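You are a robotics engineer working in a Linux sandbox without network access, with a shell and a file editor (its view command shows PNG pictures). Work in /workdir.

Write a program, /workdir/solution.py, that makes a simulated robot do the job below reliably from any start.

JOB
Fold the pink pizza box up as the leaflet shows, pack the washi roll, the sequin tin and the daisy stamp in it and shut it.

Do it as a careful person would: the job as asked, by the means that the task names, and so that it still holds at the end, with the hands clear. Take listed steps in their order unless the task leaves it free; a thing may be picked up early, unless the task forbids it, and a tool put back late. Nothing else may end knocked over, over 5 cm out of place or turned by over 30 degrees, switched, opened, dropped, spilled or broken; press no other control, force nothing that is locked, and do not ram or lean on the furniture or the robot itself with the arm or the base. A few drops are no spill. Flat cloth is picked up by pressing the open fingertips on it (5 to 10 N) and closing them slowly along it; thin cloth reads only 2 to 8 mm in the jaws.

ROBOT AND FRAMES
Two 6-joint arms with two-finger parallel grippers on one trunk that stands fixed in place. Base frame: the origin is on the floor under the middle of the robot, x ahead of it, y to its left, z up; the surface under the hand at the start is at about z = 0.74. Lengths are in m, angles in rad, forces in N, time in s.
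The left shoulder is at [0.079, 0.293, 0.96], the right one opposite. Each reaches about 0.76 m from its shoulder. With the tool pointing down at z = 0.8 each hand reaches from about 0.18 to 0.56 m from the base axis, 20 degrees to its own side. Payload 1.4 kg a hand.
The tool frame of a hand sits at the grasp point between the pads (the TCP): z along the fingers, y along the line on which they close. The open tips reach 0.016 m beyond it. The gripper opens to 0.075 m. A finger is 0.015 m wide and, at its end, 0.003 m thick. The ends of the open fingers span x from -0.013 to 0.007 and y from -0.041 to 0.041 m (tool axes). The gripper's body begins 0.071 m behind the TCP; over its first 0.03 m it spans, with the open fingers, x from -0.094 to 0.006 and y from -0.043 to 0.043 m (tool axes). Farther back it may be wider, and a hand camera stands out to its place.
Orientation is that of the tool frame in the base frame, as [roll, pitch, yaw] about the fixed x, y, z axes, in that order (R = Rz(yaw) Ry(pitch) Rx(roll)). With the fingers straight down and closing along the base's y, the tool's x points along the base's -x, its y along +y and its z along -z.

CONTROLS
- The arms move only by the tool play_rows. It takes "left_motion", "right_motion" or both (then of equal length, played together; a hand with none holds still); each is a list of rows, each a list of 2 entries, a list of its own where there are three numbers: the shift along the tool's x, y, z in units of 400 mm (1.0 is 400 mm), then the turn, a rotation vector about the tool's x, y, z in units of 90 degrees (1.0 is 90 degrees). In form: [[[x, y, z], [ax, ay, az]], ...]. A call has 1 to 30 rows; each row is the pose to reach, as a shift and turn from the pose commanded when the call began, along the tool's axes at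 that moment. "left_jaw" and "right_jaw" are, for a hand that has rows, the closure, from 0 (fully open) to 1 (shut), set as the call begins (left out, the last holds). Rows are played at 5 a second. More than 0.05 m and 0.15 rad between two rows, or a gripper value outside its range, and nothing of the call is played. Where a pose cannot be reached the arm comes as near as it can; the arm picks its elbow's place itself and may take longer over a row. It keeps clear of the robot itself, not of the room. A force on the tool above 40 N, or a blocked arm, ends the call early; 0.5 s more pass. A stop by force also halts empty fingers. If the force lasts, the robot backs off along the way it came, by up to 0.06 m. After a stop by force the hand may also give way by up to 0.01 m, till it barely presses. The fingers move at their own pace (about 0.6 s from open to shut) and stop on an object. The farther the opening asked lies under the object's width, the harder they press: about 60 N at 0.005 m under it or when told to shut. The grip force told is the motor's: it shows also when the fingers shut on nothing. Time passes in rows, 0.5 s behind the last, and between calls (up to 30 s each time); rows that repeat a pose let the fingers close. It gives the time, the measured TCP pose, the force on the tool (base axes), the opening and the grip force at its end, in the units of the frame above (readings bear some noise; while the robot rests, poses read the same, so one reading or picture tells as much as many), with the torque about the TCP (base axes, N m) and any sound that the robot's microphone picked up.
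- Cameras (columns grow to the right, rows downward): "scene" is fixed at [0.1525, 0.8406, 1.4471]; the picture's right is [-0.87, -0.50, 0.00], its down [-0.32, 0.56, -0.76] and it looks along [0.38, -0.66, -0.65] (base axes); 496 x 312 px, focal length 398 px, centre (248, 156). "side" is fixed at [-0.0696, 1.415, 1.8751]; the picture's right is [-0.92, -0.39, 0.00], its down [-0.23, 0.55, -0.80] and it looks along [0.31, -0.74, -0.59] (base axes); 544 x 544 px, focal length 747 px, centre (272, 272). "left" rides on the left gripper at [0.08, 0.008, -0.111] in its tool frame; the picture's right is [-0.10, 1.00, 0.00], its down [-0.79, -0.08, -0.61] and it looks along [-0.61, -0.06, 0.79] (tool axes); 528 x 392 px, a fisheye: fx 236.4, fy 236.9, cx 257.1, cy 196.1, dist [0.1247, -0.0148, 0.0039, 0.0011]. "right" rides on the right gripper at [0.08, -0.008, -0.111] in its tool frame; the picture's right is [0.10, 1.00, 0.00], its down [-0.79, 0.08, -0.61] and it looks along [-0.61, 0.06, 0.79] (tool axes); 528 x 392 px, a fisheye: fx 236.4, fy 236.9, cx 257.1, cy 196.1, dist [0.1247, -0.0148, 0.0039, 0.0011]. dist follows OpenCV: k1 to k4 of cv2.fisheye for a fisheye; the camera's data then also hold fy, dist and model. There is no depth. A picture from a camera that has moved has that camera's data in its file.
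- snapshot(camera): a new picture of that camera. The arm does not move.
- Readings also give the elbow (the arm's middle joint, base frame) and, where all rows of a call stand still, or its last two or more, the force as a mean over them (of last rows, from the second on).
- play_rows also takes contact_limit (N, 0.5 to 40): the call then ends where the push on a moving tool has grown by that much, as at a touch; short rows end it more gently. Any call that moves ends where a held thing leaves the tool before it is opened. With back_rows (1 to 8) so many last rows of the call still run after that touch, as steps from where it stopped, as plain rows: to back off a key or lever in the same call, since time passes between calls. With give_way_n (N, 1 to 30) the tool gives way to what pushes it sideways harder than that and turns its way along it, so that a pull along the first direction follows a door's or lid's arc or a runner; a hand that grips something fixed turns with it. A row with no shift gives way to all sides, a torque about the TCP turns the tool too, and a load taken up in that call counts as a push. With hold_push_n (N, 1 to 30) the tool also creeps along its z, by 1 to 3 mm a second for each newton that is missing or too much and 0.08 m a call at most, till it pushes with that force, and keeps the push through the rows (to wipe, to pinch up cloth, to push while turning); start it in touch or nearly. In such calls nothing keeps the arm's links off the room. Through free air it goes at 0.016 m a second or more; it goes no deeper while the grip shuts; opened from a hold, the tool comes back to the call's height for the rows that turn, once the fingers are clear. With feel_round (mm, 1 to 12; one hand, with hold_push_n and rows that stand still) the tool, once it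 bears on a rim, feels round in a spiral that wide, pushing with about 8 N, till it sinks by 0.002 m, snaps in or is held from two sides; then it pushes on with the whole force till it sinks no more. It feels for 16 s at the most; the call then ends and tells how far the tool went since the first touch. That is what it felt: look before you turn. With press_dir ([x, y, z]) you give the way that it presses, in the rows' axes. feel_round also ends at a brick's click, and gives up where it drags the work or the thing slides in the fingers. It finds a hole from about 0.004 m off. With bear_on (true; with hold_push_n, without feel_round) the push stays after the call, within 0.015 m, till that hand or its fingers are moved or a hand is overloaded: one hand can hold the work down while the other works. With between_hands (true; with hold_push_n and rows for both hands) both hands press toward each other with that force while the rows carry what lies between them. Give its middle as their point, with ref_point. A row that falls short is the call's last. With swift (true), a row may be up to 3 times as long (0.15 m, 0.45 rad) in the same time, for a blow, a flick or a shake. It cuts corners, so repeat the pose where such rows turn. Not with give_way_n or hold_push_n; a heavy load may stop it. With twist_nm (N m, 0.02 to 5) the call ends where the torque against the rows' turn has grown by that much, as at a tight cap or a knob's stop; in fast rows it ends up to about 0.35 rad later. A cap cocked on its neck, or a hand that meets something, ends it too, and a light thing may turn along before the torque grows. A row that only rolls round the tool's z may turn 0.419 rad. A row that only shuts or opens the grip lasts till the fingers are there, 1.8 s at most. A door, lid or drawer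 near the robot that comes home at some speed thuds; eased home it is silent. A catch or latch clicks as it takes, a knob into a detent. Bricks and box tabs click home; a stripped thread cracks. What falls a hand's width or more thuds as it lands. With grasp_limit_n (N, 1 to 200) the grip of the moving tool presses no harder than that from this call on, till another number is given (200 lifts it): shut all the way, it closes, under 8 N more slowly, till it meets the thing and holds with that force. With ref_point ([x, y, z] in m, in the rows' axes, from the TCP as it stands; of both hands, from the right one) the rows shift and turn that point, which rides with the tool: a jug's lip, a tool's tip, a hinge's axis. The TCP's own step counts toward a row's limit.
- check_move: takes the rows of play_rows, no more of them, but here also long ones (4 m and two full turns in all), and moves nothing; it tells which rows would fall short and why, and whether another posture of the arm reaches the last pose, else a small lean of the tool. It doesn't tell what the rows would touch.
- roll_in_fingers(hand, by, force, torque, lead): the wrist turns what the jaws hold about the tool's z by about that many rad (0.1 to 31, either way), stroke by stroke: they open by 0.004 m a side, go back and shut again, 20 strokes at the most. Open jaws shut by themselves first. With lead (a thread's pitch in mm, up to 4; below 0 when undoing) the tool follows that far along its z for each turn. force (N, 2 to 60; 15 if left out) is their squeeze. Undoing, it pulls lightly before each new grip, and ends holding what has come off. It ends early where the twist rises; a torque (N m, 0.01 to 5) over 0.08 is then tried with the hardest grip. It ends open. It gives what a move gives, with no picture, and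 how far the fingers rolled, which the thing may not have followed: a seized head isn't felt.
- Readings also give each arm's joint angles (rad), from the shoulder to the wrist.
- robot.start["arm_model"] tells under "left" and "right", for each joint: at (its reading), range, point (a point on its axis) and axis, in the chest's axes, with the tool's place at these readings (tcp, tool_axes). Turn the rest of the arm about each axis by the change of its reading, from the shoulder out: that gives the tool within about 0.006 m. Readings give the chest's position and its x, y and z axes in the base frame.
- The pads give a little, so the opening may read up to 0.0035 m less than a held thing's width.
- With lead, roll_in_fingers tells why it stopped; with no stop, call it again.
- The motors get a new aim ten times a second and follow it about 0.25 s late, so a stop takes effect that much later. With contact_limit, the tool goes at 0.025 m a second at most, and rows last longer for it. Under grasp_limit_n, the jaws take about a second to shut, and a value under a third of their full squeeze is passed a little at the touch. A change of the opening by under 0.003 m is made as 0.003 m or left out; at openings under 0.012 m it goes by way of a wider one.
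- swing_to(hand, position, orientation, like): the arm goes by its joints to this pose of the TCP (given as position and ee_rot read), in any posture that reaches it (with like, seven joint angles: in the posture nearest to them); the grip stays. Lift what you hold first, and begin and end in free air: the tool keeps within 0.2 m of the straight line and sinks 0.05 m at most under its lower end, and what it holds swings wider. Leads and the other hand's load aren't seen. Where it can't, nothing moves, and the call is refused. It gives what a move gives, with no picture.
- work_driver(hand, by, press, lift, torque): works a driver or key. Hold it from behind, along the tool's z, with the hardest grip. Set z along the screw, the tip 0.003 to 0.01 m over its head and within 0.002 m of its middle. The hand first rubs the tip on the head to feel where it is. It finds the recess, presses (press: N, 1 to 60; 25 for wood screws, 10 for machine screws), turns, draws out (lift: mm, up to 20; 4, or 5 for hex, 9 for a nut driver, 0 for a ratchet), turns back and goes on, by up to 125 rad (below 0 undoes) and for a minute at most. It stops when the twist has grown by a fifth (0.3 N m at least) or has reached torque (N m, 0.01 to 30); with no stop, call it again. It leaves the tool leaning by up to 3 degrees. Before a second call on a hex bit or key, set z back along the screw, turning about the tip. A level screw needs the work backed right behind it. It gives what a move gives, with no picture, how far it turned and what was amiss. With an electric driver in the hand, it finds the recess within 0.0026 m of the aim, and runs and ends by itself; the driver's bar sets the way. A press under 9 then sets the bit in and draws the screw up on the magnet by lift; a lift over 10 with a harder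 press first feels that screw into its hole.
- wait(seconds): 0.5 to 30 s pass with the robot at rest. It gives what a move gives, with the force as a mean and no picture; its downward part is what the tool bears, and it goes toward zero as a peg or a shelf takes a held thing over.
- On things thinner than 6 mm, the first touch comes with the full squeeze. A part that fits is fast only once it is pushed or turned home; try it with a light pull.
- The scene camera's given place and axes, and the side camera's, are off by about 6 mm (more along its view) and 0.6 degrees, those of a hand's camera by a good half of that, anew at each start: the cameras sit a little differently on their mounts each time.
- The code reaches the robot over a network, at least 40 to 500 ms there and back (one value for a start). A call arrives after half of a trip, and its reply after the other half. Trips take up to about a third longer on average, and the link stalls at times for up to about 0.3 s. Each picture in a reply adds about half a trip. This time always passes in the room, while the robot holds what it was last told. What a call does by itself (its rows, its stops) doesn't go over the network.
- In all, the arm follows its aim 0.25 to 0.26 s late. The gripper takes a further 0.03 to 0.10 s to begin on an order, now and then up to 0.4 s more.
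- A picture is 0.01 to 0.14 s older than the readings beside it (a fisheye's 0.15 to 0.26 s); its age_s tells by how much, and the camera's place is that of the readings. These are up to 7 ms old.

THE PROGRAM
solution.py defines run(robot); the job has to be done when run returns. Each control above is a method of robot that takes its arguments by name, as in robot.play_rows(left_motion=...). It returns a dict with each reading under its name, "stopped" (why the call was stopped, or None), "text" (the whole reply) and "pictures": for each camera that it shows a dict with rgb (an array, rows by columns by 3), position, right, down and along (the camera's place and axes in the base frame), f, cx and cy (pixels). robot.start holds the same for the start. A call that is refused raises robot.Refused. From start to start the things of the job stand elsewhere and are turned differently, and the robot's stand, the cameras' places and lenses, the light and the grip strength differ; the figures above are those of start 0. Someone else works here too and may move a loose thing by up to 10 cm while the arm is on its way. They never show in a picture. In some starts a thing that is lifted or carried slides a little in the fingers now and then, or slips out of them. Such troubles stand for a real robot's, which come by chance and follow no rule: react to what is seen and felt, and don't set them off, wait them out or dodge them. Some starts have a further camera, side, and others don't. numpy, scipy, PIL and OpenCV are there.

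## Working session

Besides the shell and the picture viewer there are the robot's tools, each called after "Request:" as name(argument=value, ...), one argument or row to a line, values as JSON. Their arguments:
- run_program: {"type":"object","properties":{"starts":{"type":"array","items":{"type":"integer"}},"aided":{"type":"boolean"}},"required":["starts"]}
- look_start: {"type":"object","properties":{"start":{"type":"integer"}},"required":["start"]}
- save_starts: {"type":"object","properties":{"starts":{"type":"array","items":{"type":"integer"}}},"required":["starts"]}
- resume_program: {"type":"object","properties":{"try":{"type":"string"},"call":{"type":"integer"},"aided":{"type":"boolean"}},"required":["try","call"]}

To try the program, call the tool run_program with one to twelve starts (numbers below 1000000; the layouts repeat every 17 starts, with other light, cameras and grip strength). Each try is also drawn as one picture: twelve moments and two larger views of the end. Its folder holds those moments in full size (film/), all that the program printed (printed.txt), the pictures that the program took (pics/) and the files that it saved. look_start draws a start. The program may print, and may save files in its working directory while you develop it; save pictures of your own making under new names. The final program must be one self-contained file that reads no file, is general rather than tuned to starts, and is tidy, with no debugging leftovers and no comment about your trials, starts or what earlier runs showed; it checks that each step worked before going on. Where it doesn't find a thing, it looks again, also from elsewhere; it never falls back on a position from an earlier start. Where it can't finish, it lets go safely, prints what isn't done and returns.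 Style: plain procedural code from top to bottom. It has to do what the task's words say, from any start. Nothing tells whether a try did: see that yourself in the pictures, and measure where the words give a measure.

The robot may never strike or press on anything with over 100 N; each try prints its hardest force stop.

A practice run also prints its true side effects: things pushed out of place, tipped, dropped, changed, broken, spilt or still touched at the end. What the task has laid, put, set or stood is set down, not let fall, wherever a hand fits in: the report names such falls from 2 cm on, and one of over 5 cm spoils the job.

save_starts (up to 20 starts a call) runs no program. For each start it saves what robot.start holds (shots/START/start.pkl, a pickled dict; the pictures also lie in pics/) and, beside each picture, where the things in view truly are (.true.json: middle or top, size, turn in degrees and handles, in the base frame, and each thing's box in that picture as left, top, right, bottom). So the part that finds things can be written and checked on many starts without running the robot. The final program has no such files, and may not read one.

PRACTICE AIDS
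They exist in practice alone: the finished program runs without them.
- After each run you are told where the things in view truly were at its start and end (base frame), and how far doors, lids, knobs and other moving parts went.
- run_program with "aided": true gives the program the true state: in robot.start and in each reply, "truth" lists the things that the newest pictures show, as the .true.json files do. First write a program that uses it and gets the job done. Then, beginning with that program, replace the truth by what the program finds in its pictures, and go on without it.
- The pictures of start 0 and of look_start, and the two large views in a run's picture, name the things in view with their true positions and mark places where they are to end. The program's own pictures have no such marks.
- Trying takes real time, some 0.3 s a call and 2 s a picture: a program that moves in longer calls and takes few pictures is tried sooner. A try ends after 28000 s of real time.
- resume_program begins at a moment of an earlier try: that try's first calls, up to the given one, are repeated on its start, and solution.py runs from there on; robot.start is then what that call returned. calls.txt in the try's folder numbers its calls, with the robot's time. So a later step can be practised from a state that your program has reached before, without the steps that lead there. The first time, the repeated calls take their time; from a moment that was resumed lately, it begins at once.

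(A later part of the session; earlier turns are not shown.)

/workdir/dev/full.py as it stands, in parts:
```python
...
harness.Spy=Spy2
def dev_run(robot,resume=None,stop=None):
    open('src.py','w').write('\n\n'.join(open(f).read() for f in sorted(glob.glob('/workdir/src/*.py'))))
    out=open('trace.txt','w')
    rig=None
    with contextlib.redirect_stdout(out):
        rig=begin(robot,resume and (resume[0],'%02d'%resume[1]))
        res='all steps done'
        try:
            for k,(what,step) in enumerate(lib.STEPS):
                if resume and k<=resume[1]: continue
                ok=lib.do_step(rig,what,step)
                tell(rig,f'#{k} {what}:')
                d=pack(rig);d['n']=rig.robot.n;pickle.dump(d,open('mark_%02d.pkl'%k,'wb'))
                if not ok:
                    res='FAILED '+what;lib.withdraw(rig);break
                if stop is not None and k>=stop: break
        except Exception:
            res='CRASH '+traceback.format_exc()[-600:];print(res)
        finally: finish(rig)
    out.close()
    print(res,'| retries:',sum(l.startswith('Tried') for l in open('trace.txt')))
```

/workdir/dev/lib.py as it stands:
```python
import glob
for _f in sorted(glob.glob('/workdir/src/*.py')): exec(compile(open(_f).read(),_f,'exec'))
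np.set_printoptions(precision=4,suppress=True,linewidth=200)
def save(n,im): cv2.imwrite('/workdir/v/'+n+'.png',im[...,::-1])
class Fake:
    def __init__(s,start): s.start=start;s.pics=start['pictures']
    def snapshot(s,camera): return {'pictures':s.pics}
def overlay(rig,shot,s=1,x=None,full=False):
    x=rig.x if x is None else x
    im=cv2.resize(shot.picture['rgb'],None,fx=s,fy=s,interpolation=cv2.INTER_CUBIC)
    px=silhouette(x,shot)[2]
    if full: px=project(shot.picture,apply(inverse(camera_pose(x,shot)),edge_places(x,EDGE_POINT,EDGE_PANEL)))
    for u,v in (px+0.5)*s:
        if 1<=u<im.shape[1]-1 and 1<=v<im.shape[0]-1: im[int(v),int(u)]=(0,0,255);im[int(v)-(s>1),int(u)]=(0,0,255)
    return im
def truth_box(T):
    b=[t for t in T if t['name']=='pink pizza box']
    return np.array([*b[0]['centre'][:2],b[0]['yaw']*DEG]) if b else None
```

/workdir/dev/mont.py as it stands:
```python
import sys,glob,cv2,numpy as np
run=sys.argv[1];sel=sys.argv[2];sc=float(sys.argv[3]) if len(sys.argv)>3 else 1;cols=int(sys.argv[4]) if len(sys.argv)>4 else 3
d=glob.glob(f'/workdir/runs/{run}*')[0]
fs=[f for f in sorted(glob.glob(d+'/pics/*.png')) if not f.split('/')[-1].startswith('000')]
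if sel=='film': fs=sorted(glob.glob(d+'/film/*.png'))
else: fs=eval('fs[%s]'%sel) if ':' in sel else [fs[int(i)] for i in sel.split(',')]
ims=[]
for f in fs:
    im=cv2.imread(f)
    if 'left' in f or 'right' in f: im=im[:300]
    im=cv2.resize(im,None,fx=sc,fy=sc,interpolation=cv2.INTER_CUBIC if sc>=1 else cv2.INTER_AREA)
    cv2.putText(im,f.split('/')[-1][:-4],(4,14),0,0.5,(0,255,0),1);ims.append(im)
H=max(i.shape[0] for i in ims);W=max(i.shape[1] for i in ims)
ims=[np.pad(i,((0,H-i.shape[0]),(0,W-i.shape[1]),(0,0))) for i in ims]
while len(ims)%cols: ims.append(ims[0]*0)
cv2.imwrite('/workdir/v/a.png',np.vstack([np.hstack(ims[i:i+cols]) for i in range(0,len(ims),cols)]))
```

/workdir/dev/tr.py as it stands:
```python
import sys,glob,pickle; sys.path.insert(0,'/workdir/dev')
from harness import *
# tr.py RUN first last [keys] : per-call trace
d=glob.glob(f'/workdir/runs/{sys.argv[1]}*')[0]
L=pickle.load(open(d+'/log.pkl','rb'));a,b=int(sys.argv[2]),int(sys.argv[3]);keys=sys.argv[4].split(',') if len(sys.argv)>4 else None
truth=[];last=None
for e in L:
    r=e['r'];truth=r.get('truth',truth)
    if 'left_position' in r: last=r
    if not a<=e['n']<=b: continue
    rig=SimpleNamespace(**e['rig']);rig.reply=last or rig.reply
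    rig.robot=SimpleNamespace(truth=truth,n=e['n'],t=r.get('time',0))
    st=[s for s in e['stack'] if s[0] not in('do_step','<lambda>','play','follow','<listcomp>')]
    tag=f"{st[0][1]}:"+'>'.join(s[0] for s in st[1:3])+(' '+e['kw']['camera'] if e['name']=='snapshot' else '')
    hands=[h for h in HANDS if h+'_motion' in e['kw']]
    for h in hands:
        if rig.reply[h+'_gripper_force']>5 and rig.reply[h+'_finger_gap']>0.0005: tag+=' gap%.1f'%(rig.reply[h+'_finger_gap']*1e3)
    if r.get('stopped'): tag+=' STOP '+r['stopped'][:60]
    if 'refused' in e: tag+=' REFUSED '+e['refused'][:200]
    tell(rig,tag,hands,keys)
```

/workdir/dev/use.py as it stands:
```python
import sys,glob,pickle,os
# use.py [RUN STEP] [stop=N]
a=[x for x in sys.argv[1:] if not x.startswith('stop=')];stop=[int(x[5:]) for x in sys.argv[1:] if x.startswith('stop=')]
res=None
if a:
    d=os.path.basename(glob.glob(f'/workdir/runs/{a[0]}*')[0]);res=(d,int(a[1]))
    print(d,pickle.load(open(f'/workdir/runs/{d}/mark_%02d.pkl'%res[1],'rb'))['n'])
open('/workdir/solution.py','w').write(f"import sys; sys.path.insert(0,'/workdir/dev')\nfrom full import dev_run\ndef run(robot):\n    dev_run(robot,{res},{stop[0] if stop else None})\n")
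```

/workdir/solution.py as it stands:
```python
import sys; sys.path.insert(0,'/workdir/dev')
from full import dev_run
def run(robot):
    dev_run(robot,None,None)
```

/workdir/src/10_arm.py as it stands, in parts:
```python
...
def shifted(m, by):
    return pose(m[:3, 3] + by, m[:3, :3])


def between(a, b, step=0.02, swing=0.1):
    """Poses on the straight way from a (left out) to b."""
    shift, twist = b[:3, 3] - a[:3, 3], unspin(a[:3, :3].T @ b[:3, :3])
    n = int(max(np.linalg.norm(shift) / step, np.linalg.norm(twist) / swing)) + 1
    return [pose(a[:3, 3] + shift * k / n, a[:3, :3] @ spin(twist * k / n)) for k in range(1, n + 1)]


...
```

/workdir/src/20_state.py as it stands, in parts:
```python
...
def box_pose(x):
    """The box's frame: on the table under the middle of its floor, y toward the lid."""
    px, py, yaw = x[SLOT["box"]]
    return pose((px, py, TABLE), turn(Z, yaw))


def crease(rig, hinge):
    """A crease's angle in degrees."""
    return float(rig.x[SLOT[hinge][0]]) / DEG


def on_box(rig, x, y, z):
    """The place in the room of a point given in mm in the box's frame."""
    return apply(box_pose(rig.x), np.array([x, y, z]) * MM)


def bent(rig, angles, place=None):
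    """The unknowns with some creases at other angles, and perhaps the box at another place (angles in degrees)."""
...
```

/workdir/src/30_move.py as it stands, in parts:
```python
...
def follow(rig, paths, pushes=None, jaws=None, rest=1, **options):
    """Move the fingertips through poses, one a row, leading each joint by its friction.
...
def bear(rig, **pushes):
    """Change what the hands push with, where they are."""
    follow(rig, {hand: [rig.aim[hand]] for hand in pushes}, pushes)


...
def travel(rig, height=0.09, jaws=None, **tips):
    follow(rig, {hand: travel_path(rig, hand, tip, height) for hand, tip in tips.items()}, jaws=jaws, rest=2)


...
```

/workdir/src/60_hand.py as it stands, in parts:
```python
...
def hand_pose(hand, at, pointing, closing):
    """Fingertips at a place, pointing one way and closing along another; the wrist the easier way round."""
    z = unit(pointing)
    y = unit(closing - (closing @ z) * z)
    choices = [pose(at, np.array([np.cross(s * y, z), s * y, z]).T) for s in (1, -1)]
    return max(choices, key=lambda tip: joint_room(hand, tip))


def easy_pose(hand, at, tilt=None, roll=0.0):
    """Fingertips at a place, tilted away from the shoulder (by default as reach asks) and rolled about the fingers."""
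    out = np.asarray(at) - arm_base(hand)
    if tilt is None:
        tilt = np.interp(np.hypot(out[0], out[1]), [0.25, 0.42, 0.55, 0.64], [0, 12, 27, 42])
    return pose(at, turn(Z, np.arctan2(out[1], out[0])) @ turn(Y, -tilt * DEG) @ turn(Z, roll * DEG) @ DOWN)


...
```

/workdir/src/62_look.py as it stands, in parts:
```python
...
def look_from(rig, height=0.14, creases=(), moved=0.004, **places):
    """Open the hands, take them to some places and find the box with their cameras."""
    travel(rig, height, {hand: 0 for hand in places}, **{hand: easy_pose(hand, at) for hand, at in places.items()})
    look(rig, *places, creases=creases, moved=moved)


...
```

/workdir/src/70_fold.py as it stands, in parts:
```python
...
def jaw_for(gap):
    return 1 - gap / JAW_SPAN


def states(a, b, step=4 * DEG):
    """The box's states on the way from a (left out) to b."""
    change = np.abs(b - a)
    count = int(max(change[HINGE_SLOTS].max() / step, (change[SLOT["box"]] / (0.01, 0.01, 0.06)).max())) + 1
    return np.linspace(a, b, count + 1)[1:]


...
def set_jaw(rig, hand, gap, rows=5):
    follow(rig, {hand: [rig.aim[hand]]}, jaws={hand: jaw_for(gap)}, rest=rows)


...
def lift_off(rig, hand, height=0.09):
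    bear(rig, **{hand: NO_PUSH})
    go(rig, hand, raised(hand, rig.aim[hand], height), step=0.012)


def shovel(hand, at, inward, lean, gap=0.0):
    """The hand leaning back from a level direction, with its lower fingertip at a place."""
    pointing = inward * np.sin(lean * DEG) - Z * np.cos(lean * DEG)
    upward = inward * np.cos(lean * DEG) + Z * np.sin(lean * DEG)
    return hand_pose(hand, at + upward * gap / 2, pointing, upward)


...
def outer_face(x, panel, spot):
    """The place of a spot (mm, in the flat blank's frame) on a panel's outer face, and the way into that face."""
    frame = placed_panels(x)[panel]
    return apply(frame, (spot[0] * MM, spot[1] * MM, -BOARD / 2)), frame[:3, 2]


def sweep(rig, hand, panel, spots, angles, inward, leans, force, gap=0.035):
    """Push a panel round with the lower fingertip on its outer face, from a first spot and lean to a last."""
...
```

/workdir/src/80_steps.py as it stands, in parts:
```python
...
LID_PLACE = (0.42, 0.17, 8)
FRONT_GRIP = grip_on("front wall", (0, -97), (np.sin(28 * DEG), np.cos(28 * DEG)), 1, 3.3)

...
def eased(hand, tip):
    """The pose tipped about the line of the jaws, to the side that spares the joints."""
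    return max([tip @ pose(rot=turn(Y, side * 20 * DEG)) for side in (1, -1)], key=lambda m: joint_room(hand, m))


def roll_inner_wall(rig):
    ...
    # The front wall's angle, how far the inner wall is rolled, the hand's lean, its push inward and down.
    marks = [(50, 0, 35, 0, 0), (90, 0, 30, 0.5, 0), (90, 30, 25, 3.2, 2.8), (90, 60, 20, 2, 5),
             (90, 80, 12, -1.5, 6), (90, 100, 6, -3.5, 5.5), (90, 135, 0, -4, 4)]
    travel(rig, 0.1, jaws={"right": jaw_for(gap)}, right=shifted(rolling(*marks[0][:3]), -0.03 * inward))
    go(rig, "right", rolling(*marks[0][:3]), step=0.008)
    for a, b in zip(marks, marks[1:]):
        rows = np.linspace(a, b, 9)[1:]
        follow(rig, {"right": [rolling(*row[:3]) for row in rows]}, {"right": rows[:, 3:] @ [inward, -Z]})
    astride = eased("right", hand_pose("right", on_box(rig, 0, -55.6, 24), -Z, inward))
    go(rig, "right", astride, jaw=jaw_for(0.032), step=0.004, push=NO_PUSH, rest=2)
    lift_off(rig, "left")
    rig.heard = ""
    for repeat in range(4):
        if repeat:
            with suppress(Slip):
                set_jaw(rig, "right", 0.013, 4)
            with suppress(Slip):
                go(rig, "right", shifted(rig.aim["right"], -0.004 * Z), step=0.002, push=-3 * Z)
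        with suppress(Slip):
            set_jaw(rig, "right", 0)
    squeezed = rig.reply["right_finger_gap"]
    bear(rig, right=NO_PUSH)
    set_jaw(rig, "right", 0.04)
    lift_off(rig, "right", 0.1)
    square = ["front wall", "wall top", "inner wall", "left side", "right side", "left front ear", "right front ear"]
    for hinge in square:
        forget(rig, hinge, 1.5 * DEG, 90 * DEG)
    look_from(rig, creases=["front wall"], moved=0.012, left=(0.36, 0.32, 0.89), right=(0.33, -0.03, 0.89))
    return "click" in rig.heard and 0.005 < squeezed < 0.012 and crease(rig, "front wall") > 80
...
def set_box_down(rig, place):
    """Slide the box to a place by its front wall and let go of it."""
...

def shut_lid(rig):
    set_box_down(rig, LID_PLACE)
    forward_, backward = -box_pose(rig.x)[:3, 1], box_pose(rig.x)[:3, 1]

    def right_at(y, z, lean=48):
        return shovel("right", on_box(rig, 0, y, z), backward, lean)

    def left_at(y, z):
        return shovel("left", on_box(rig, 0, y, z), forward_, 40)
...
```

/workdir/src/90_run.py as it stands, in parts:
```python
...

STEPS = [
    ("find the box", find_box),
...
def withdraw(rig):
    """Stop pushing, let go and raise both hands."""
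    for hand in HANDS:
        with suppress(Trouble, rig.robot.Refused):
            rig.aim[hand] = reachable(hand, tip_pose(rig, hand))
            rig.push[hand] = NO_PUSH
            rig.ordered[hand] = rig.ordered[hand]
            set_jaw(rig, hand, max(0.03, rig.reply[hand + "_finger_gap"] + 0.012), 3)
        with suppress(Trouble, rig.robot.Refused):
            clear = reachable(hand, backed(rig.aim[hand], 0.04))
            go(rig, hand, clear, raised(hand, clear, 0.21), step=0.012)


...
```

```bash
cd /workdir && for r in 051 052 053 054 055 056 057 058 059 060 061 062 063 064 065 066 068; do echo "== $r $(grep -o "begin(robot.*" runs/${r}_start14/solution.py)"; tail -n 4 runs/${r}_start14/printed.txt | cut -c1-110; done
```

```text
== 051 begin(robot,('050_start14','right'))
[343 885s] free Ls=89 Rs=89 fw=90 top=80 lid=-0 Lw=89 Rw=90 flap=86 box 438,183,15 est+2-3+0 |l at -23,207,129
0.44314868804664725 48.81074843174425
[351 899s] looked Ls=89 fw=90 top=80 lid=-0 Lw=89 Rw=90 flap=86 box 419,173,20 est-0+2+0
MARK flap call 352
== 052 begin(robot,('051_start14','flap'))
[361 924s] lid65 Ls=89 Rs=89 Lbe=88 Rbe=86 fw=90 bw=23 lid=-0 box 432,133,20 est-13+42+0 |l at -3,-33,93.3 err
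MARK lid65 call 363
[364 926s] lid75 Ls=89 Rs=89 Lbe=88 Rbe=86 fw=90 bw=23 lid=-0 box 432,133,20 est-13+42+0 |l at -1,-38,77.0 err
[366 928s] lid85 Ls=89 Rs=89 Lbe=88 Rbe=86 fw=90 bw=23 lid=-0 box 432,133,20 est-13+42+0 |l at -1,-41,59.3 err
== 053 begin(robot,('051_start14','flap'))
[361 924s] lid65 Ls=89 Lbe=87 Rbe=86 bw=30 lid=1 Lw=89 Rw=90 flap=130 box 489,-44,19 tilt 1 est-70+219+1 |l at
MARK lid65 call 363
[364 926s] lid75 Ls=89 Lbe=87 Rbe=86 bw=24 lid=0 Lw=89 Rw=90 flap=137 box 495,-55,19 tilt 1 est-76+230+1 |l at
[366 928s] lid85 Ls=89 Lbe=87 Rbe=86 bw=19 lid=-0 Lw=89 Rw=90 flap=144 box 499,-63,19 tilt 1 est-80+238+1 |l a
== 054 begin(robot,('051_start14','flap'))
    ~~~~^^^^^^^^^^^^^^^^^^^^^^^^^^^^^^
  File "/workdir/src/30_move.py", line 42, in play
    raise (Slip if "left the tool" in cause else Trouble)(f"a move ended early: {cause}")
lib.Slip: a move ended early: stopped in row 5 (left hand): the held thing left the tool; the commanded pose i
== 055 begin(robot,('051_start14','flap'))
[366 934s] lid35 Ls=89 Rs=89 Lbe=88 fw=90 lid=9 Lw=89 Rw=90 flap=86 box 480,90,10 est-40+100+15 |l at 18,9,131
[367 936s] lid50 Ls=89 Lbe=88 fw=90 bw=59 lid=8 Lw=89 Rw=90 flap=86 box 492,56,10 est-52+134+15 |l at 18,-9,11
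[368 938s] lid65 Ls=89 Lbe=88 fw=90 bw=63 lid=9 Lw=89 Rw=90 flap=86 box 492,56,9 est-52+134+16 |l at 18,-19,86
MARK lid65 call 371
== 056 begin(robot,('051_start14','flap'))
           ^^^^^^^^^^^^^^^^^^^^^^^^^^^^^^^^^^^^^^^^^^^^^^^^^^^^^^^^^^^^^^^^^^^^^^^^^^^^^^^^^^^^^^^^
  File "/workdir/src/30_move.py", line 60, in follow
    raise Trouble(f"the {hand} arm can't reach {np.round(tip[:3, 3], 3)}")
lib.Trouble: the right arm can't reach [0.432 0.111 0.786]
== 057 begin(robot,('051_start14','flap'))
[370 943s] lid55 Ls=89 Rs=89 fw=90 top=80 bw=90 lid=59 Lw=89 Rw=90 flap=86 box 418,173,8 est+2-3+0 |l at 20,-8
[373 948s] off Rs=89 Rbe=90 fw=90 top=80 bw=90 lid=59 Lw=89 Rw=90 flap=86 box 418,173,8 est+2-3+0 |l at 20,-8,
[374 950s] lid69 Rs=89 Rbe=90 fw=90 top=80 bw=90 lid=73 Lw=89 Rw=90 flap=81 box 419,172,8 est+1-2+0 |l at 22,-
MARK lid69 call 376
== 058 begin(robot,('057_start14','lid69'))
[385 972s] waited Rs=90 Rbe=90 fw=90 top=80 bw=90 lid=92 Lw=89 Rw=90 flap=88 box 417,170,6 est+3+0+2 |l at 18,
MARK pressed call 385
[387 976s] off Ls=90 Rs=90 Rbe=89 fw=90 top=80 lid=61 Lw=89 Rw=90 flap=87 box 419,162,4 est+1+8+4 |l at 20,-28
[388 987s] later Ls=90 Rs=90 Rbe=89 fw=90 top=80 lid=61 Lw=89 Rw=90 flap=87 box 419,162,4 est+1+8+4 |l at 20,-
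== 059 begin(robot,('048_start14','back'))
[367 938s] shut Ls=89 bw=90 lid=41 Lw=65 Rw=73 flap=72 box 427,85,2 est-5+90+5
[369 948s] waited Ls=89 Rs=89 bw=61 lid=25 Lw=65 Rw=73 box 424,54,2 est-2+121+5
[371 952s] off Ls=89 Rs=89 bw=61 lid=24 Rw=73 flap=72 box 420,50,5 tilt 2 est+2+125+2
[372 982s] later Ls=89 Rs=89 bw=61 lid=24 Rw=73 flap=72 box 420,49,6 tilt 3 est+2+126+1
== 060 begin(robot,('050_start14','right'))
[368 939s] shut Ls=89 Rs=89 bw=90 lid=86 Lw=89 Rw=90 flap=24 box 424,169,-4 est-3+4+11
[370 949s] waited Ls=89 Rs=89 bw=90 lid=88 Lw=89 Rw=90 flap=6 box 425,169,-4 est-4+4+11
[372 953s] off Ls=89 Rs=89 bw=79 lid=59 Lw=89 Rw=90 flap=21 box 426,149,-6 est-5+24+13
[373 984s] later Ls=89 Rs=89 bw=78 lid=59 Lw=89 Rw=90 flap=21 box 426,148,-6 est-5+25+13
== 061 begin(robot,('060_start14','lid63'))
[368 942s] shut lid=88 Lw=89 Rw=90 flap=8 box 421,191,4 est+0-18+3 |l at 22,-28,57.9 err 2.4,0.6,7.3 F [-4  3 
[370 952s] waited lid=88 Lw=89 Rw=90 flap=5 box 421,191,4 est+0-18+3 |l at 22,-29,58.0 err 2.0,-0.1,7.5 F [-2 
[372 955s] off lid=63 Lw=89 Rw=90 flap=21 box 424,178,2 est-3-5+5 |l at 21,-29,128.4 err 1.0,-0.3,-1.6 F [ 0  
[373 986s] later lid=62 Lw=89 Rw=90 flap=21 box 424,178,2 est-3-5+5 |l at 21,-29,128.4 err 1.0,-0.3,-1.6 F [ 0
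== 062 begin(robot,('060_start14','lid63'))
[375 956s] shut bw=90 lid=85 Lw=89 Rw=90 flap=37 box 428,123,6 est-7+50+1 |l at 19,-28,57.5 err -1.3,0.7,6.9 F
[377 966s] waited bw=90 lid=86 Lw=89 Rw=90 flap=27 box 429,123,6 est-8+50+1 |l at 19,-28,57.6 err -1.4,0.3,7.0
[379 970s] off bw=90 lid=81 Lw=89 Rw=90 flap=42 box 429,122,6 est-8+51+1 |l at 20,-29,128.5 err -0.5,-0.7,-1.5
[380 1000s] later bw=89 lid=81 Lw=89 Rw=90 flap=42 box 429,122,6 est-8+51+1 |l at 20,-29,128.5 err -0.5,-0.7,-
== 063 begin(robot,('060_start14','flap'))
[369 944s] shut bw=82 lid=61 Lw=89 Rw=90 flap=79 box 419,157,8 est+2+16-1 |l at -3,41,58.3 err -2.5,-6.2,-0.1 
[372 955s] waited bw=81 lid=58 Lw=89 Rw=90 flap=71 box 419,157,8 est+2+16-1 |l at 2,92,97.1 err 1.6,-1.1,0.2 F
[374 960s] off bw=61 lid=38 Lw=89 Rw=90 flap=63 box 420,155,8 est+1+18-1 |l at 2,93,98.6 err 1.8,-0.1,1.7 F [ 
[375 991s] later bw=60 lid=38 Lw=89 Rw=90 flap=63 box 420,155,8 est+1+18-1 |l at 2,93,98.6 err 1.8,-0.1,1.7 F 
== 064 begin(robot,('060_start14','lid63'))
[375 956s] shut bw=52 lid=38 flap=54 box 424,133,7 est-3+40-0 |l at -1,65,40.0 err -1.0,-7.7,4.0 F [ 3  0 -1] 
[378 968s] waited bw=50 lid=38 flap=54 box 424,132,7 est-3+41-0 |l at 1,120,72.0 err 1.2,-0.4,-1.0 F [ 0 -1 -2
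[380 973s] off bw=50 lid=38 flap=54 box 424,132,7 est-3+41-0
[381 1003s] later bw=50 lid=38 flap=54 box 424,132,7 est-3+41-0
== 065 begin(robot,('064_start14','backstop'))
[377 947s] t bw=86 lid=72 flap=87 box 421,170,8 est+0+3-1 |l at -0,73,33.6 err -0.1,0.3,-2.4 F [ 3  4 -2] |r a
[379 948s] t bw=58 lid=41 flap=58 box 424,146,7 tilt 2 est-3+27-0 |l at -0,67,36.8 err -0.4,-6.1,0.8 F [ 3  2 
[381 950s] t bw=53 lid=39 box 425,132,7 est-4+41-0 |l at -1,62,39.7 err -0.6,-10.5,3.7 F [ 3  1 -2] |r at -4,-
[383 952s] t bw=53 lid=39 box 425,132,7 est-4+41-0 |l at -1,62,39.7 err -0.7,-10.5,3.7 F [ 4  2 -2] |r at -4,-
== 066 begin(robot,('060_start14','lid63'))
[375 956s] shut bw=90 lid=88 flap=11 box 420,167,7 est+1+6-0 |l at -1,53,54.9 err -1.4,-4.3,-2.1 F [1 2 7] |r 
[377 966s] waited bw=90 lid=89 flap=-2 box 420,167,7 est+1+6-0 |l at -1,53,54.8 err -1.3,-4.3,-2.2 F [1 2 7] |
[381 975s] off bw=80 lid=60 flap=22 box 417,148,5 est+4+25+2
[382 1006s] later bw=80 lid=60 flap=23 box 417,148,5 est+4+25+2
== 068 begin(robot,('067_start14','over'))
[372 950s] shut bw=90 lid=89 flap=6 box 420,171,7 est+1+2-0 |l at -1,56,55.7 err -1.2,-1.7,-2.3 F [ 0  2 13] |
[374 960s] waited bw=89 lid=89 flap=-8 box 420,171,7 est+1+2-0 |l at -1,56,55.7 err -1.1,-1.7,-2.3 F [-1  1 12
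[378 970s] off bw=81 lid=61 flap=9 box 414,142,5 est+7+31+2
[379 1001s] later bw=81 lid=61 flap=9 box 414,142,5 est+7+31+2
```

```bash
cd /workdir && python3 - <<'E'
import re
s=open('src/80_steps.py').read()
i=s.index('def shut_lid(rig):')
s=s[:i]+'''def palm(x):
    """The left hand, open, with its far fingertip on the lid and, once the lid is flat enough, its near one by the hinge."""
    at, normal = outer_face(x, "lid", (0, 190))
    lean = np.arctan2(-normal @ box_pose(x)[:3, 1], -normal[2]) / DEG
    return shovel("left", at, -box_pose(x)[:3, 1], min(lean, 50), -PALM_GAP)


def swing_lid_over(rig):
    """The right hand holds the front wall down while the left brings the lid over the box."""
    backward = box_pose(rig.x)[:3, 1]
    wall_top = shovel("right", on_box(rig, 0, -62, 51), backward, 48)
    travel(rig, jaws={"right": 1}, right=shifted(wall_top, 0.011 * Z))
    go(rig, "right", wall_top, step=0.003)
    bear(rig, right=-6 * Z)
    bear(rig, right=3 * backward - 12 * Z)
    rig.x = bent(rig, {"back wall": crease(rig, "back wall") - 8})
    behind = shovel("left", outer_face(rig.x, "lid", (0, 226))[0], -backward, 53)
    travel(rig, 0.2, {"left": 1}, left=shifted(behind, 0.05 * backward))
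    go(rig, "left", behind, step=0.008)
    sweep(rig, "left", "lid", [(0, 226), (0, 190)], {"back wall": 90}, -backward, (53, 50), 0.8, 0)
    go(rig, "left", palm(rig.x), jaw=jaw_for(PALM_GAP), rest=2)
    way = states(rig.x, bent(rig, {"lid": 60}))
    pushes = [force * outer_face(x, "lid", (0, 190))[1] for x, force in zip(way, np.linspace(1, 3, len(way)))]
    follow(rig, {"left": [palm(x) for x in way]}, {"left": pushes})
    rig.x = way[-1]
    bear(rig, left=-backward - 3.5 * Z)
    bear(rig, right=-5 * Z)
    bear(rig, right=NO_PUSH)
    go(rig, "right", *(shovel("right", on_box(rig, 0, y, z), backward, 48) for y, z in ((-75, 58), (-115, 80))), step=0.012)


def tuck_flap(rig):
    """The right fingertip folds the flap under and leads it past the front wall while the left hand lowers the lid."""
    backward, rest = box_pose(rig.x)[:3, 1], crease(rig, "flap")

    def touching(x, along):
        at, normal = outer_face(x, "flap", (0, 245.8 + along))
        return shovel("right", at, backward, 42), normal

    first = touching(rig.x, 26)[0]
    go(rig, "right", shifted(first, 0.025 * Z - 0.035 * backward), shifted(first, 0.018 * Z), step=0.012)
    go(rig, "right", first, step=0.004)
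    # The lid's and the flap's angle, the fingertip's distance from the flap's crease, its push and the left's push down.
    marks = np.array([(60, rest, 26, 0.5, 3.5), (60, 88, 26, 2.1, 4.5), (60, 104, 28, 2.8, 6), (72, 106, 32, 2.6, 7), (80, 100, 17, 2.6, 7)])
    rows = np.vstack([np.linspace(a, b, 7)[1:] for a, b in zip(marks, marks[1:])])
    paths, pushes = {"left": [], "right": []}, {"left": [], "right": []}
    for lid, flap, along, force, down in rows:
        x = bent(rig, {"lid": lid, "flap": flap})
        tip, normal = touching(x, along)
        paths["left"].append(palm(x))
        paths["right"].append(tip)
        pushes["right"].append(force * normal)
        pushes["left"].append(-backward * max(force * normal @ backward, 1) - down * Z)
    for k in range(0, 24, 3):
        follow(rig, {h: v[k:k + 3] for h, v in paths.items()}, {h: v[k:k + 3] for h, v in pushes.items()}, rest=0)
    rig.x = bent(rig, {"lid": 80, "flap": 95})
    away = shovel("right", on_box(rig, 0, -100, 75), backward, 42)
    follow(rig, {"right": between(rig.aim["right"], away, 0.008), "left": [rig.aim["left"]]}, {"right": NO_PUSH, "left": -backward - 6 * Z})


def shut_lid(rig):
    set_box_down(rig, LID_PLACE)
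    swing_lid_over(rig)
    tuck_flap(rig)
    way = states(rig.x, bent(rig, {"lid": 91, "flap": 90}), 2 * DEG)
    follow(rig, {"left": [palm(x) for x in way]}, {"left": -7 * Z})
    rig.robot.wait(seconds=10)
    travel(rig, jaws={"right": 0}, right=easy_pose("right", (0.33, -0.03, 0.87)))
    lift_off(rig, "left", 0.15)
    rig.robot.wait(seconds=10)
    rig.x = bent(rig, {"back wall": 90, "lid": 90, "flap": 90, "left wing": 90, "right wing": 90})
    look_from(rig, creases=["lid"], left=(0.33, 0.36, 0.87), right=(0.33, -0.03, 0.87))
    return crease(rig, "lid") > 84
'''
s=s.replace('FRONT_GRIP = ','PALM_GAP = 0.064\nFRONT_GRIP = ')
open('src/80_steps.py','w').write(s)
s=open('src/90_run.py').read()
s=s.replace('max(0.03, rig.reply[hand + "_finger_gap"] + 0.012)','np.clip(rig.reply[hand + "_finger_gap"] + 0.012, 0.03, JAW_SPAN)').replace('            rig.ordered[hand] = rig.ordered[hand]\n','')
s=s.replace('range(4)','range(TRIES)').replace('STEPS = [','TRIES = 4\nSTEPS = [')
open('src/90_run.py','w').write(s)
s=open('dev/full.py').read()
s=s.replace("def dev_run(robot,resume=None,stop=None):","def dev_run(robot,resume=None,stop=None,tries=None):\n    if tries: lib.TRIES=tries")
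open('dev/full.py','w').write(s)
s=open('dev/use.py').read()
s=s.replace("if not x.startswith('stop=')","if '=' not in x").replace("{stop[0] if stop else None})","{','.join(x for x in sys.argv[1:] if '=' in x)})")
open('dev/use.py','w').write(s)
E
python3 dev/use.py 070_start2 13 tries=1; cat solution.py
```

```text
070_start2 447
import sys; sys.path.insert(0,'/workdir/dev')
from full import dev_run
def run(robot):
    dev_run(robot,('070_start2', 13),tries=1)
```

Request:
resume_program(
  try="070_start2",
  call=447,
  aided=true,
)

```text
start 2: the program ran to its end; ended at 1330 s after 40 calls; force stops 0; side effects: none; picture: runs/071_start2/film.png
truly, at the start (base frame, m): pink pizza box middle [0.424, 0.111, 0.741], turned 28.0 degrees; washi roll middle [0.486, -0.208, 0.752], turned 128.0 degrees; pink pizza box inside top [0.423, 0.112, 0.743], turned 28.0 degrees; sequin tin middle [0.414, -0.234, 0.752], turned 140.0 degrees; daisy stamp middle [0.37, -0.294, 0.753], turned 120.0 degrees; goods tray middle [0.422, -0.243, 0.746], turned 128.0 degrees; pink pizza box left side middle [0.335, 0.064, 0.741], turned to -0.0 degrees (shut 90.0, open 0.0); pink pizza box left back ear middle [0.292, 0.146, 0.741], turned to 0.0 degrees (shut 90.0, open 0.0); pink pizza box left front ear middle [0.379, -0.02, 0.741], turned to -0.0 degrees (shut 90.0, open 0.0); pink pizza box back wall middle [0.38, 0.193, 0.741], turned to -0.0 degrees (shut 90.0, open 0.0); pink pizza box left lid wing middle [0.258, 0.232, 0.741], turned to 0.0 degrees (shut 90.0, open 0.0); pink pizza box front wall middle [0.467, 0.028, 0.741], turned to -0.0 degrees (shut 90.0, open 0.0); pink pizza box wall top middle [0.48, 0.004, 0.741], turned to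 -0.0 degrees (shut 90.0, open 0.0); pink pizza box inner wall middle [0.492, -0.02, 0.741], turned to 0.0 degrees (shut 90.0, open 0.0); pink pizza box lid middle [0.339, 0.271, 0.741], turned to 0.0 degrees (shut 90.0, open 0.0); pink pizza box right side middle [0.513, 0.157, 0.741], turned to -0.0 degrees (shut 90.0, open 0.0)
truly, at the end (base frame, m): pink pizza box middle [0.423, 0.171, 0.741], turned 8.0 degrees; washi roll middle [0.486, -0.208, 0.752], turned 128.0 degrees; pink pizza box inside top [0.423, 0.173, 0.743], turned 8.0 degrees; sequin tin middle [0.414, -0.234, 0.752], turned 140.0 degrees; daisy stamp middle [0.37, -0.294, 0.753], turned 120.0 degrees; pink pizza box left back ear middle [0.365, 0.229, 0.766], turned to 89.4 degrees (shut 90.0, open 0.0); pink pizza box back wall middle [0.414, 0.24, 0.766], turned to 88.1 degrees (shut 90.0, open 0.0); pink pizza box left front ear middle [0.386, 0.099, 0.766], turned to 89.6 degrees (shut 90.0, open 0.0); pink pizza box wall top middle [0.433, 0.106, 0.79], turned to 78.6 degrees (shut 90.0, open 0.0); pink pizza box front wall middle [0.433, 0.102, 0.766], turned to 89.5 degrees (shut 90.0, open 0.0); pink pizza box inner wall middle [0.432, 0.109, 0.767], turned to 100.4 degrees (shut 90.0, open 0.0); pink pizza box right back ear middle [0.464, 0.243, 0.766], turned to 89.4 degrees (shut 90.0, open 0.0); pink pizza box lid flap middle [0.432, 0.114, 0.764], turned to 85.4 degrees (shut 90.0, open 0.0); pink pizza box lid middle [0.423, 0.177, 0.787], turned to 94.4 degrees (shut 90.0, open 0.0); pink pizza box left lid wing middle [0.351, 0.165, 0.769], turned to 89.2 degrees (shut 90.0, open 0.0); pink pizza box left side middle [0.348, 0.16, 0.766], turned to 89.6 degrees (shut 90.0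, open 0.0)
truly, parts that move: pink pizza box left side turns from 90 (shut) to 0 (open) degrees: -0 at the start, -0 to 141.6 on the way, 89.6 at the end; pink pizza box left back ear turns from 90 (shut) to 0 (open) degrees: 0 at the start, -11.2 to 148.2 on the way, 89.4 at the end; pink pizza box left front ear turns from 90 (shut) to 0 (open) degrees: -0 at the start, -11 to 148 on the way, 89.6 at the end; pink pizza box back wall turns from 90 (shut) to 0 (open) degrees: -0 at the start, -0.8 to 90.6 on the way, 88.1 at the end; pink pizza box left lid wing turns from 90 (shut) to 0 (open) degrees: 0 at the start, -0.6 to 151.8 on the way, 89.2 at the end; pink pizza box front wall turns from 90 (shut) to 0 (open) degrees: -0 at the start, -0.4 to 91.3 on the way, 89.5 at the end; pink pizza box wall top turns from 90 (shut) to 0 (open) degrees: -0 at the start, -0.3 to 97.5 on the way, 78.6 at the end; pink pizza box inner wall turns from 90 (shut) to 0 (open) degrees: 0 at the start, 0 to 109.2 on the way, 100.4 at the end
all steps done | retries: 0
```

```bash
cd /workdir; python3 dev/tr.py 071_start2 461 492 bw,lid,flap | cut -c1-190
```

```text
[461 1263s] 306:swing_lid_over>sweep bw=90 lid=6 flap=64 box 424,172,8 est+1-0-0 |l at -1,70,121.1 err -1.0,-0.5,-1.0 F [ 5  3 -1]
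[462 1265s] 306:swing_lid_over>go bw=88 lid=7 flap=64 box 424,172,8 est+1-0-0 |l at 0,92,96.0 err 0.1,0.9,-1.6 F [-3 -1  0]
[463 1269s] 306:swing_lid_over bw=91 lid=60 flap=64 box 424,172,8 est+1-0-0 |l at -1,38,72.9 err -0.8,3.3,2.0 F [0 3 2]
[464 1270s] 306:swing_lid_over>bear bw=90 lid=60 flap=64 box 424,172,8 est+1-0-0 |l at -1,38,72.9 err -0.6,3.1,2.1 F [-1  1  2]
[465 1272s] 306:swing_lid_over>bear bw=90 lid=60 flap=64 box 424,172,8 est+1-0-0 |r at 2,-60,55.3 err 1.9,2.3,4.3 F [-3 -1  8]
[466 1273s] 306:swing_lid_over>bear bw=90 lid=60 flap=64 box 424,172,8 est+1-0-0 |r at 2,-61,54.1 err 1.6,1.1,3.1 F [-6 -2  3]
[467 1276s] 306:swing_lid_over>go bw=90 lid=60 flap=64 box 424,172,8 est+1-0-0 |r at 2,-116,76.1 err 1.8,-1.1,-3.9 F [ 6  2 -2]
[468 1278s] 307:tuck_flap>go bw=90 lid=60 flap=64 box 424,171,8 est+1+1-0 |r at -0,-64,115.3 err -0.3,0.2,-2.5 F [-8 -4  0]
[469 1280s] 307:tuck_flap>go bw=90 lid=60 flap=64 box 424,171,8 est+1+1-0 |r at -0,-64,99.8 err -0.2,-0.0,0.0 F [1 0 1]
[470 1282s] 307:tuck_flap bw=90 lid=62 flap=77 box 424,171,8 est+1+1-0 |l at -1,37,72.6 err -0.9,2.4,1.7 F [0 2 1] |r at -0,-61,91.8 err -0.5,-0.3,-3.9 F [-7 -5  2]
[471 1283s] 307:tuck_flap bw=90 lid=62 flap=86 box 424,171,8 est+1+1-0 |l at -1,37,72.5 err -0.9,2.6,1.7 F [2 1 2] |r at -1,-58,89.4 err -0.6,-0.9,-2.9 F [-8 -5  1]
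[472 1285s] 307:tuck_flap bw=90 lid=62 flap=93 box 424,171,8 est+1+1-0 |l at -1,37,72.5 err -0.9,2.6,1.7 F [2 2 2] |r at -0,-55,87.7 err -0.4,-0.8,-1.8 F [-6 -5  1]
[473 1286s] 307:tuck_flap bw=90 lid=62 flap=101 box 424,171,8 est+1+1-0 |l at -1,37,72.5 err -0.8,2.5,1.6 F [3 3 2] |r at 2,-52,86.7 err 1.6,-0.5,-0.3 F [-5 -5  1]
[474 1288s] 307:tuck_flap bw=90 lid=66 flap=102 box 424,171,8 est+1+1-0 |l at -1,35,68.8 err -1.1,2.3,1.7 F [-1  3  6] |r at -0,-54,72.0 err -0.5,0.8,-0.2 F [ 0 -2  2]
[475 1289s] 307:tuck_flap bw=90 lid=72 flap=103 box 424,171,8 est+1+1-0 |l at -1,33,64.3 err -1.2,2.5,1.2 F [-5  3  9] |r at 0,-55,55.8 err 0.5,0.7,-1.3 F [ 0 -1  2]
[476 1290s] 307:tuck_flap bw=90 lid=76 flap=102 box 424,171,8 est+1+1-0 |l at -1,32,61.5 err -1.2,2.4,1.1 F [-4  4  8] |r at 1,-56,52.0 err 1.0,1.7,-3.9 F [4 0 0]
[477 1292s] 307:tuck_flap bw=90 lid=80 flap=103 box 424,171,8 est+1+1-0 |l at -1,32,59.0 err -1.3,3.1,1.3 F [-4  5  9] |r at 1,-56,52.1 err 1.0,3.2,-2.5 F [6 1 0]
[478 1294s] 307:tuck_flap bw=88 lid=83 flap=94 box 424,171,8 est+1+1-0 |l at -1,34,58.4 err -1.1,4.5,0.7 F [-2  2  6] |r at 1,-102,71.1 err 1.3,-1.9,-3.9 F [ 6  3 -3]
[479 1296s] 309: bw=88 lid=94 flap=86 box 424,171,8 est+1+1-0 |l at -1,33,50.8 err -1.1,4.5,1.0 F [-3  1  8]
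[480 1307s] 310: bw=88 lid=94 flap=86 box 424,171,8 est+1+1-0
[481 1310s] 311:travel bw=88 lid=94 flap=86 box 424,171,8 est+1+1-0 |r at -121,-189,130.0 err -0.5,-1.3,-0.0 F [ 3  2 -1]
[482 1312s] 312:lift_off>bear bw=88 lid=94 flap=85 box 423,171,8 est+2+1-0 |l at -2,33,50.7 err -2.0,4.6,0.9 F [-4  1  1]
[483 1315s] 312:lift_off>go bw=88 lid=94 flap=85 box 423,171,8 est+2+1-0 |l at -2,32,150.3 err -2.2,3.8,0.3 F [-1  1 -2]
[484 1326s] 313: bw=88 lid=94 flap=85 box 423,171,8 est+2+1-0
[485 1329s] 315:look_from>travel bw=88 lid=94 flap=85 box 423,171,8 est+2+1-0 |l at -72,200,129.5 err -3.1,0.9,-0.5 F [0 0 1] |r at -122,-189,127.7 err -1.0,-1.2,-2.3 F [0 1 2]
[486 0s] 315:look_from>look left bw=88 lid=94 flap=85 box 423,171,8 est+2+1-0
[487 0s] 315:look_from>look right bw=88 lid=94 flap=85 box 423,171,8 est+2+1-0
```

```bash
cd /workdir && python3 dev/mont.py 071 -2: 1.3 2
```

```text
(no output)
```

View /workdir/v/a.png

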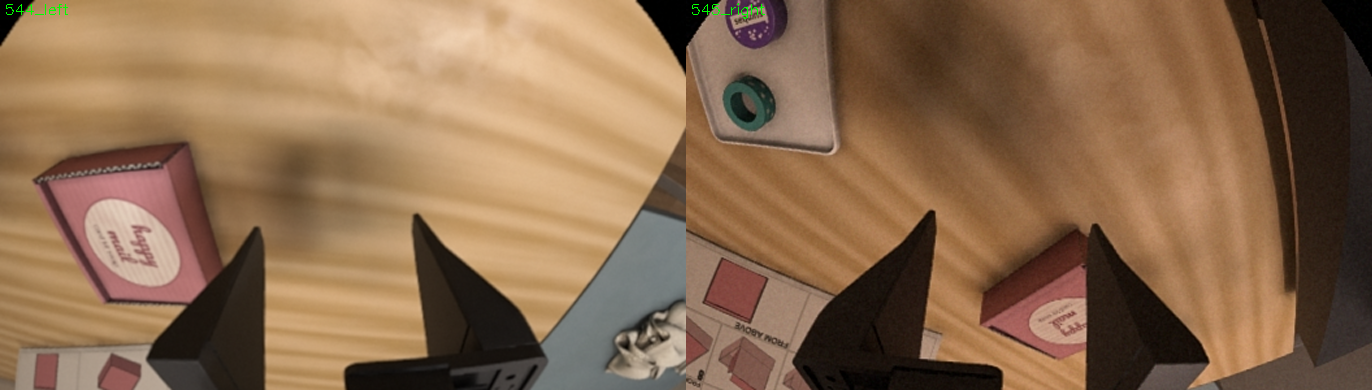

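```bash
cd /workdir && python3 - <<'E'
def sub(f,a,b,n=1):
    s=open(f).read(); assert a in s,(f,a); open(f,'w').write(s.replace(a,b,n))
f='src/80_steps.py'
sub(f,'''    for k in range(0, 24, 3):
        follow(rig, {h: v[k:k + 3] for h, v in paths.items()}, {h: v[k:k + 3] for h, v in pushes.items()}, rest=0)
''','''    follow(rig, paths, pushes, rest=0)
''')
sub(f,'{"right": NO_PUSH, "left": -backward - 6 * Z})','{"right": NO_PUSH, "left": -2 * backward - 7 * Z})')
sub(f,'''{"lid": 91, "flap": 90}), 2 * DEG)
    follow(rig, {"left": [palm(x) for x in way]}, {"left": -7 * Z})''','''{"lid": 89.5, "flap": 90}), 2 * DEG)
    follow(rig, {"left": [palm(x) for x in way]})''')
s=open(f).read()
i=s.index('    astride = eased(');j=s.index('    squeezed = rig.reply')
s=s[:i]+'''    astride = eased("right", hand_pose("right", on_box(rig, 0, -55.6, 28), -Z, inward))
    go(rig, "right", astride, jaw=jaw_for(0.032), step=0.004, push=NO_PUSH, rest=2)
    lift_off(rig, "left")
    rig.heard = ""
    for repeat in range(2):
        follow(rig, {"right": [rig.aim["right"]]}, jaws={"right": 1}, rest=7, grasp_limit_n=12)
        rig.robot.wait(seconds=3)
        go(rig, "right", shifted(astride, -0.012 * Z), step=0.002, push=-18 * Z, rest=3)
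        bear(rig, right=NO_PUSH)
        follow(rig, {"right": [rig.aim["right"]]}, jaws={"right": 1}, rest=4, grasp_limit_n=200)
        if "click" in rig.heard:
            break
        with suppress(Slip):
            set_jaw(rig, "right", 0.016, 4)
        go(rig, "right", astride, step=0.004)
'''+s[j:]
open(f,'w').write(s)
E
python3 dev/use.py 070_start0 8 tries=1 stop=9
```

```text
070_start0 269
```

Request:
resume_program(
  try="070_start0",
  call=269,
  aided=true,
)

```text
start 0: the program ran to its end; ended at 816 s after 43 calls; force stops 1, the hardest at 40 N; side effects: none; picture: runs/072_start0/film.png
truly, at the start (base frame, m): pink pizza box middle [0.422, 0.224, 0.741], turned -38.0 degrees; washi roll middle [0.449, -0.203, 0.752], turned 47.0 degrees; pink pizza box inside top [0.423, 0.225, 0.743], turned -38.0 degrees; sequin tin middle [0.412, -0.137, 0.752], turned 59.0 degrees; daisy stamp middle [0.346, -0.103, 0.753], turned 39.0 degrees; pink pizza box front wall middle [0.364, 0.151, 0.741], turned to -0.0 degrees (shut 90.0, open 0.0); pink pizza box wall top middle [0.347, 0.129, 0.741], turned to -0.0 degrees (shut 90.0, open 0.0); pink pizza box inner wall middle [0.331, 0.108, 0.741], turned to 0.0 degrees (shut 90.0, open 0.0); pink pizza box left front ear middle [0.284, 0.211, 0.741], turned to -0.0 degrees (shut 90.0, open 0.0); pink pizza box left side middle [0.343, 0.286, 0.741], turned to -0.0 degrees (shut 90.0, open 0.0); pink pizza box right front ear middle [0.442, 0.087, 0.741], turned to -0.0 degrees (shut 90.0, open 0.0); pink pizza box right side middle [0.501, 0.162, 0.741], turned to -0.0 degrees (shut 90.0, open 0.0); goods tray middle [0.404, -0.146, 0.746], turned 47.0 degrees; pink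 pizza box back wall middle [0.479, 0.298, 0.741], turned to -0.0 degrees (shut 90.0, open 0.0); pink pizza box left back ear middle [0.4, 0.359, 0.741], turned to 0.0 degrees (shut 90.0, open 0.0); pink pizza box right back ear middle [0.558, 0.235, 0.741], turned to 0.0 degrees (shut 90.0, open 0.0)
truly, at the end (base frame, m): pink pizza box middle [0.335, 0.193, 0.742], turned 3.0 degrees; washi roll middle [0.449, -0.203, 0.752], turned 47.0 degrees; pink pizza box inside top [0.335, 0.195, 0.743], turned 3.0 degrees; sequin tin middle [0.412, -0.137, 0.752], turned 59.0 degrees; daisy stamp middle [0.346, -0.103, 0.753], turned 39.0 degrees; pink pizza box wall top middle [0.339, 0.127, 0.79], turned to 78.3 degrees (shut 90.0, open 0.0); pink pizza box inner wall middle [0.339, 0.131, 0.767], turned to 100.7 degrees (shut 90.0, open 0.0); pink pizza box left front ear middle [0.291, 0.125, 0.766], turned to 89.6 degrees (shut 90.0, open 0.0); pink pizza box front wall middle [0.339, 0.124, 0.766], turned to 89.5 degrees (shut 90.0, open 0.0); pink pizza box left side middle [0.258, 0.189, 0.766], turned to 88.6 degrees (shut 90.0, open 0.0); pink pizza box right front ear middle [0.387, 0.13, 0.766], turned to 89.6 degrees (shut 90.0, open 0.0); pink pizza box right side middle [0.412, 0.198, 0.766], turned to 88.7 degrees (shut 90.0, open 0.0); pink pizza box left back ear middle [0.281, 0.258, 0.766], turned to 86.6 degrees (shut 90.0, open 0.0); pink pizza box right back ear middle [0.381, 0.265, 0.766], turned to 84.0 degrees (shut 90.0, open 0.0); pink pizza box back wall middle [0.329, 0.286, 0.742], turned to -0.0 degrees (shut 90.0, open 0.0); pink pizza box lid middle [0.324, 0.374, 0.741], turned to 0.0 degrees (shut 90.0, open 0.0)
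truly, parts that move: pink pizza box front wall turns from 90 (shut) to 0 (open) degrees: -0 at the start, -0.4 to 91.2 on the way, 89.5 at the end; pink pizza box wall top turns from 90 (shut) to 0 (open) degrees: -0 at the start, -0.3 to 97.8 on the way, 78.3 at the end; pink pizza box inner wall turns from 90 (shut) to 0 (open) degrees: 0 at the start, 0 to 109.5 on the way, 100.7 at the end; pink pizza box left front ear turns from 90 (shut) to 0 (open) degrees: -0 at the start, -12.4 to 146 on the way, 89.6 at the end; pink pizza box left side turns from 90 (shut) to 0 (open) degrees: -0 at the start, -0 to 142.3 on the way, 88.6 at the end; pink pizza box right front ear turns from 90 (shut) to 0 (open) degrees: -0 at the start, -20 to 148.5 on the way, 89.6 at the end; pink pizza box right side turns from 90 (shut) to 0 (open) degrees: -0 at the start, -0 to 143.3 on the way, 88.7 at the end; pink pizza box back wall turns from 90 (shut) to 0 (open) degrees: -0 at the start, -1 to 2 on the way, -0 at the end
FAILED roll the inner wall over | retries: 1
```

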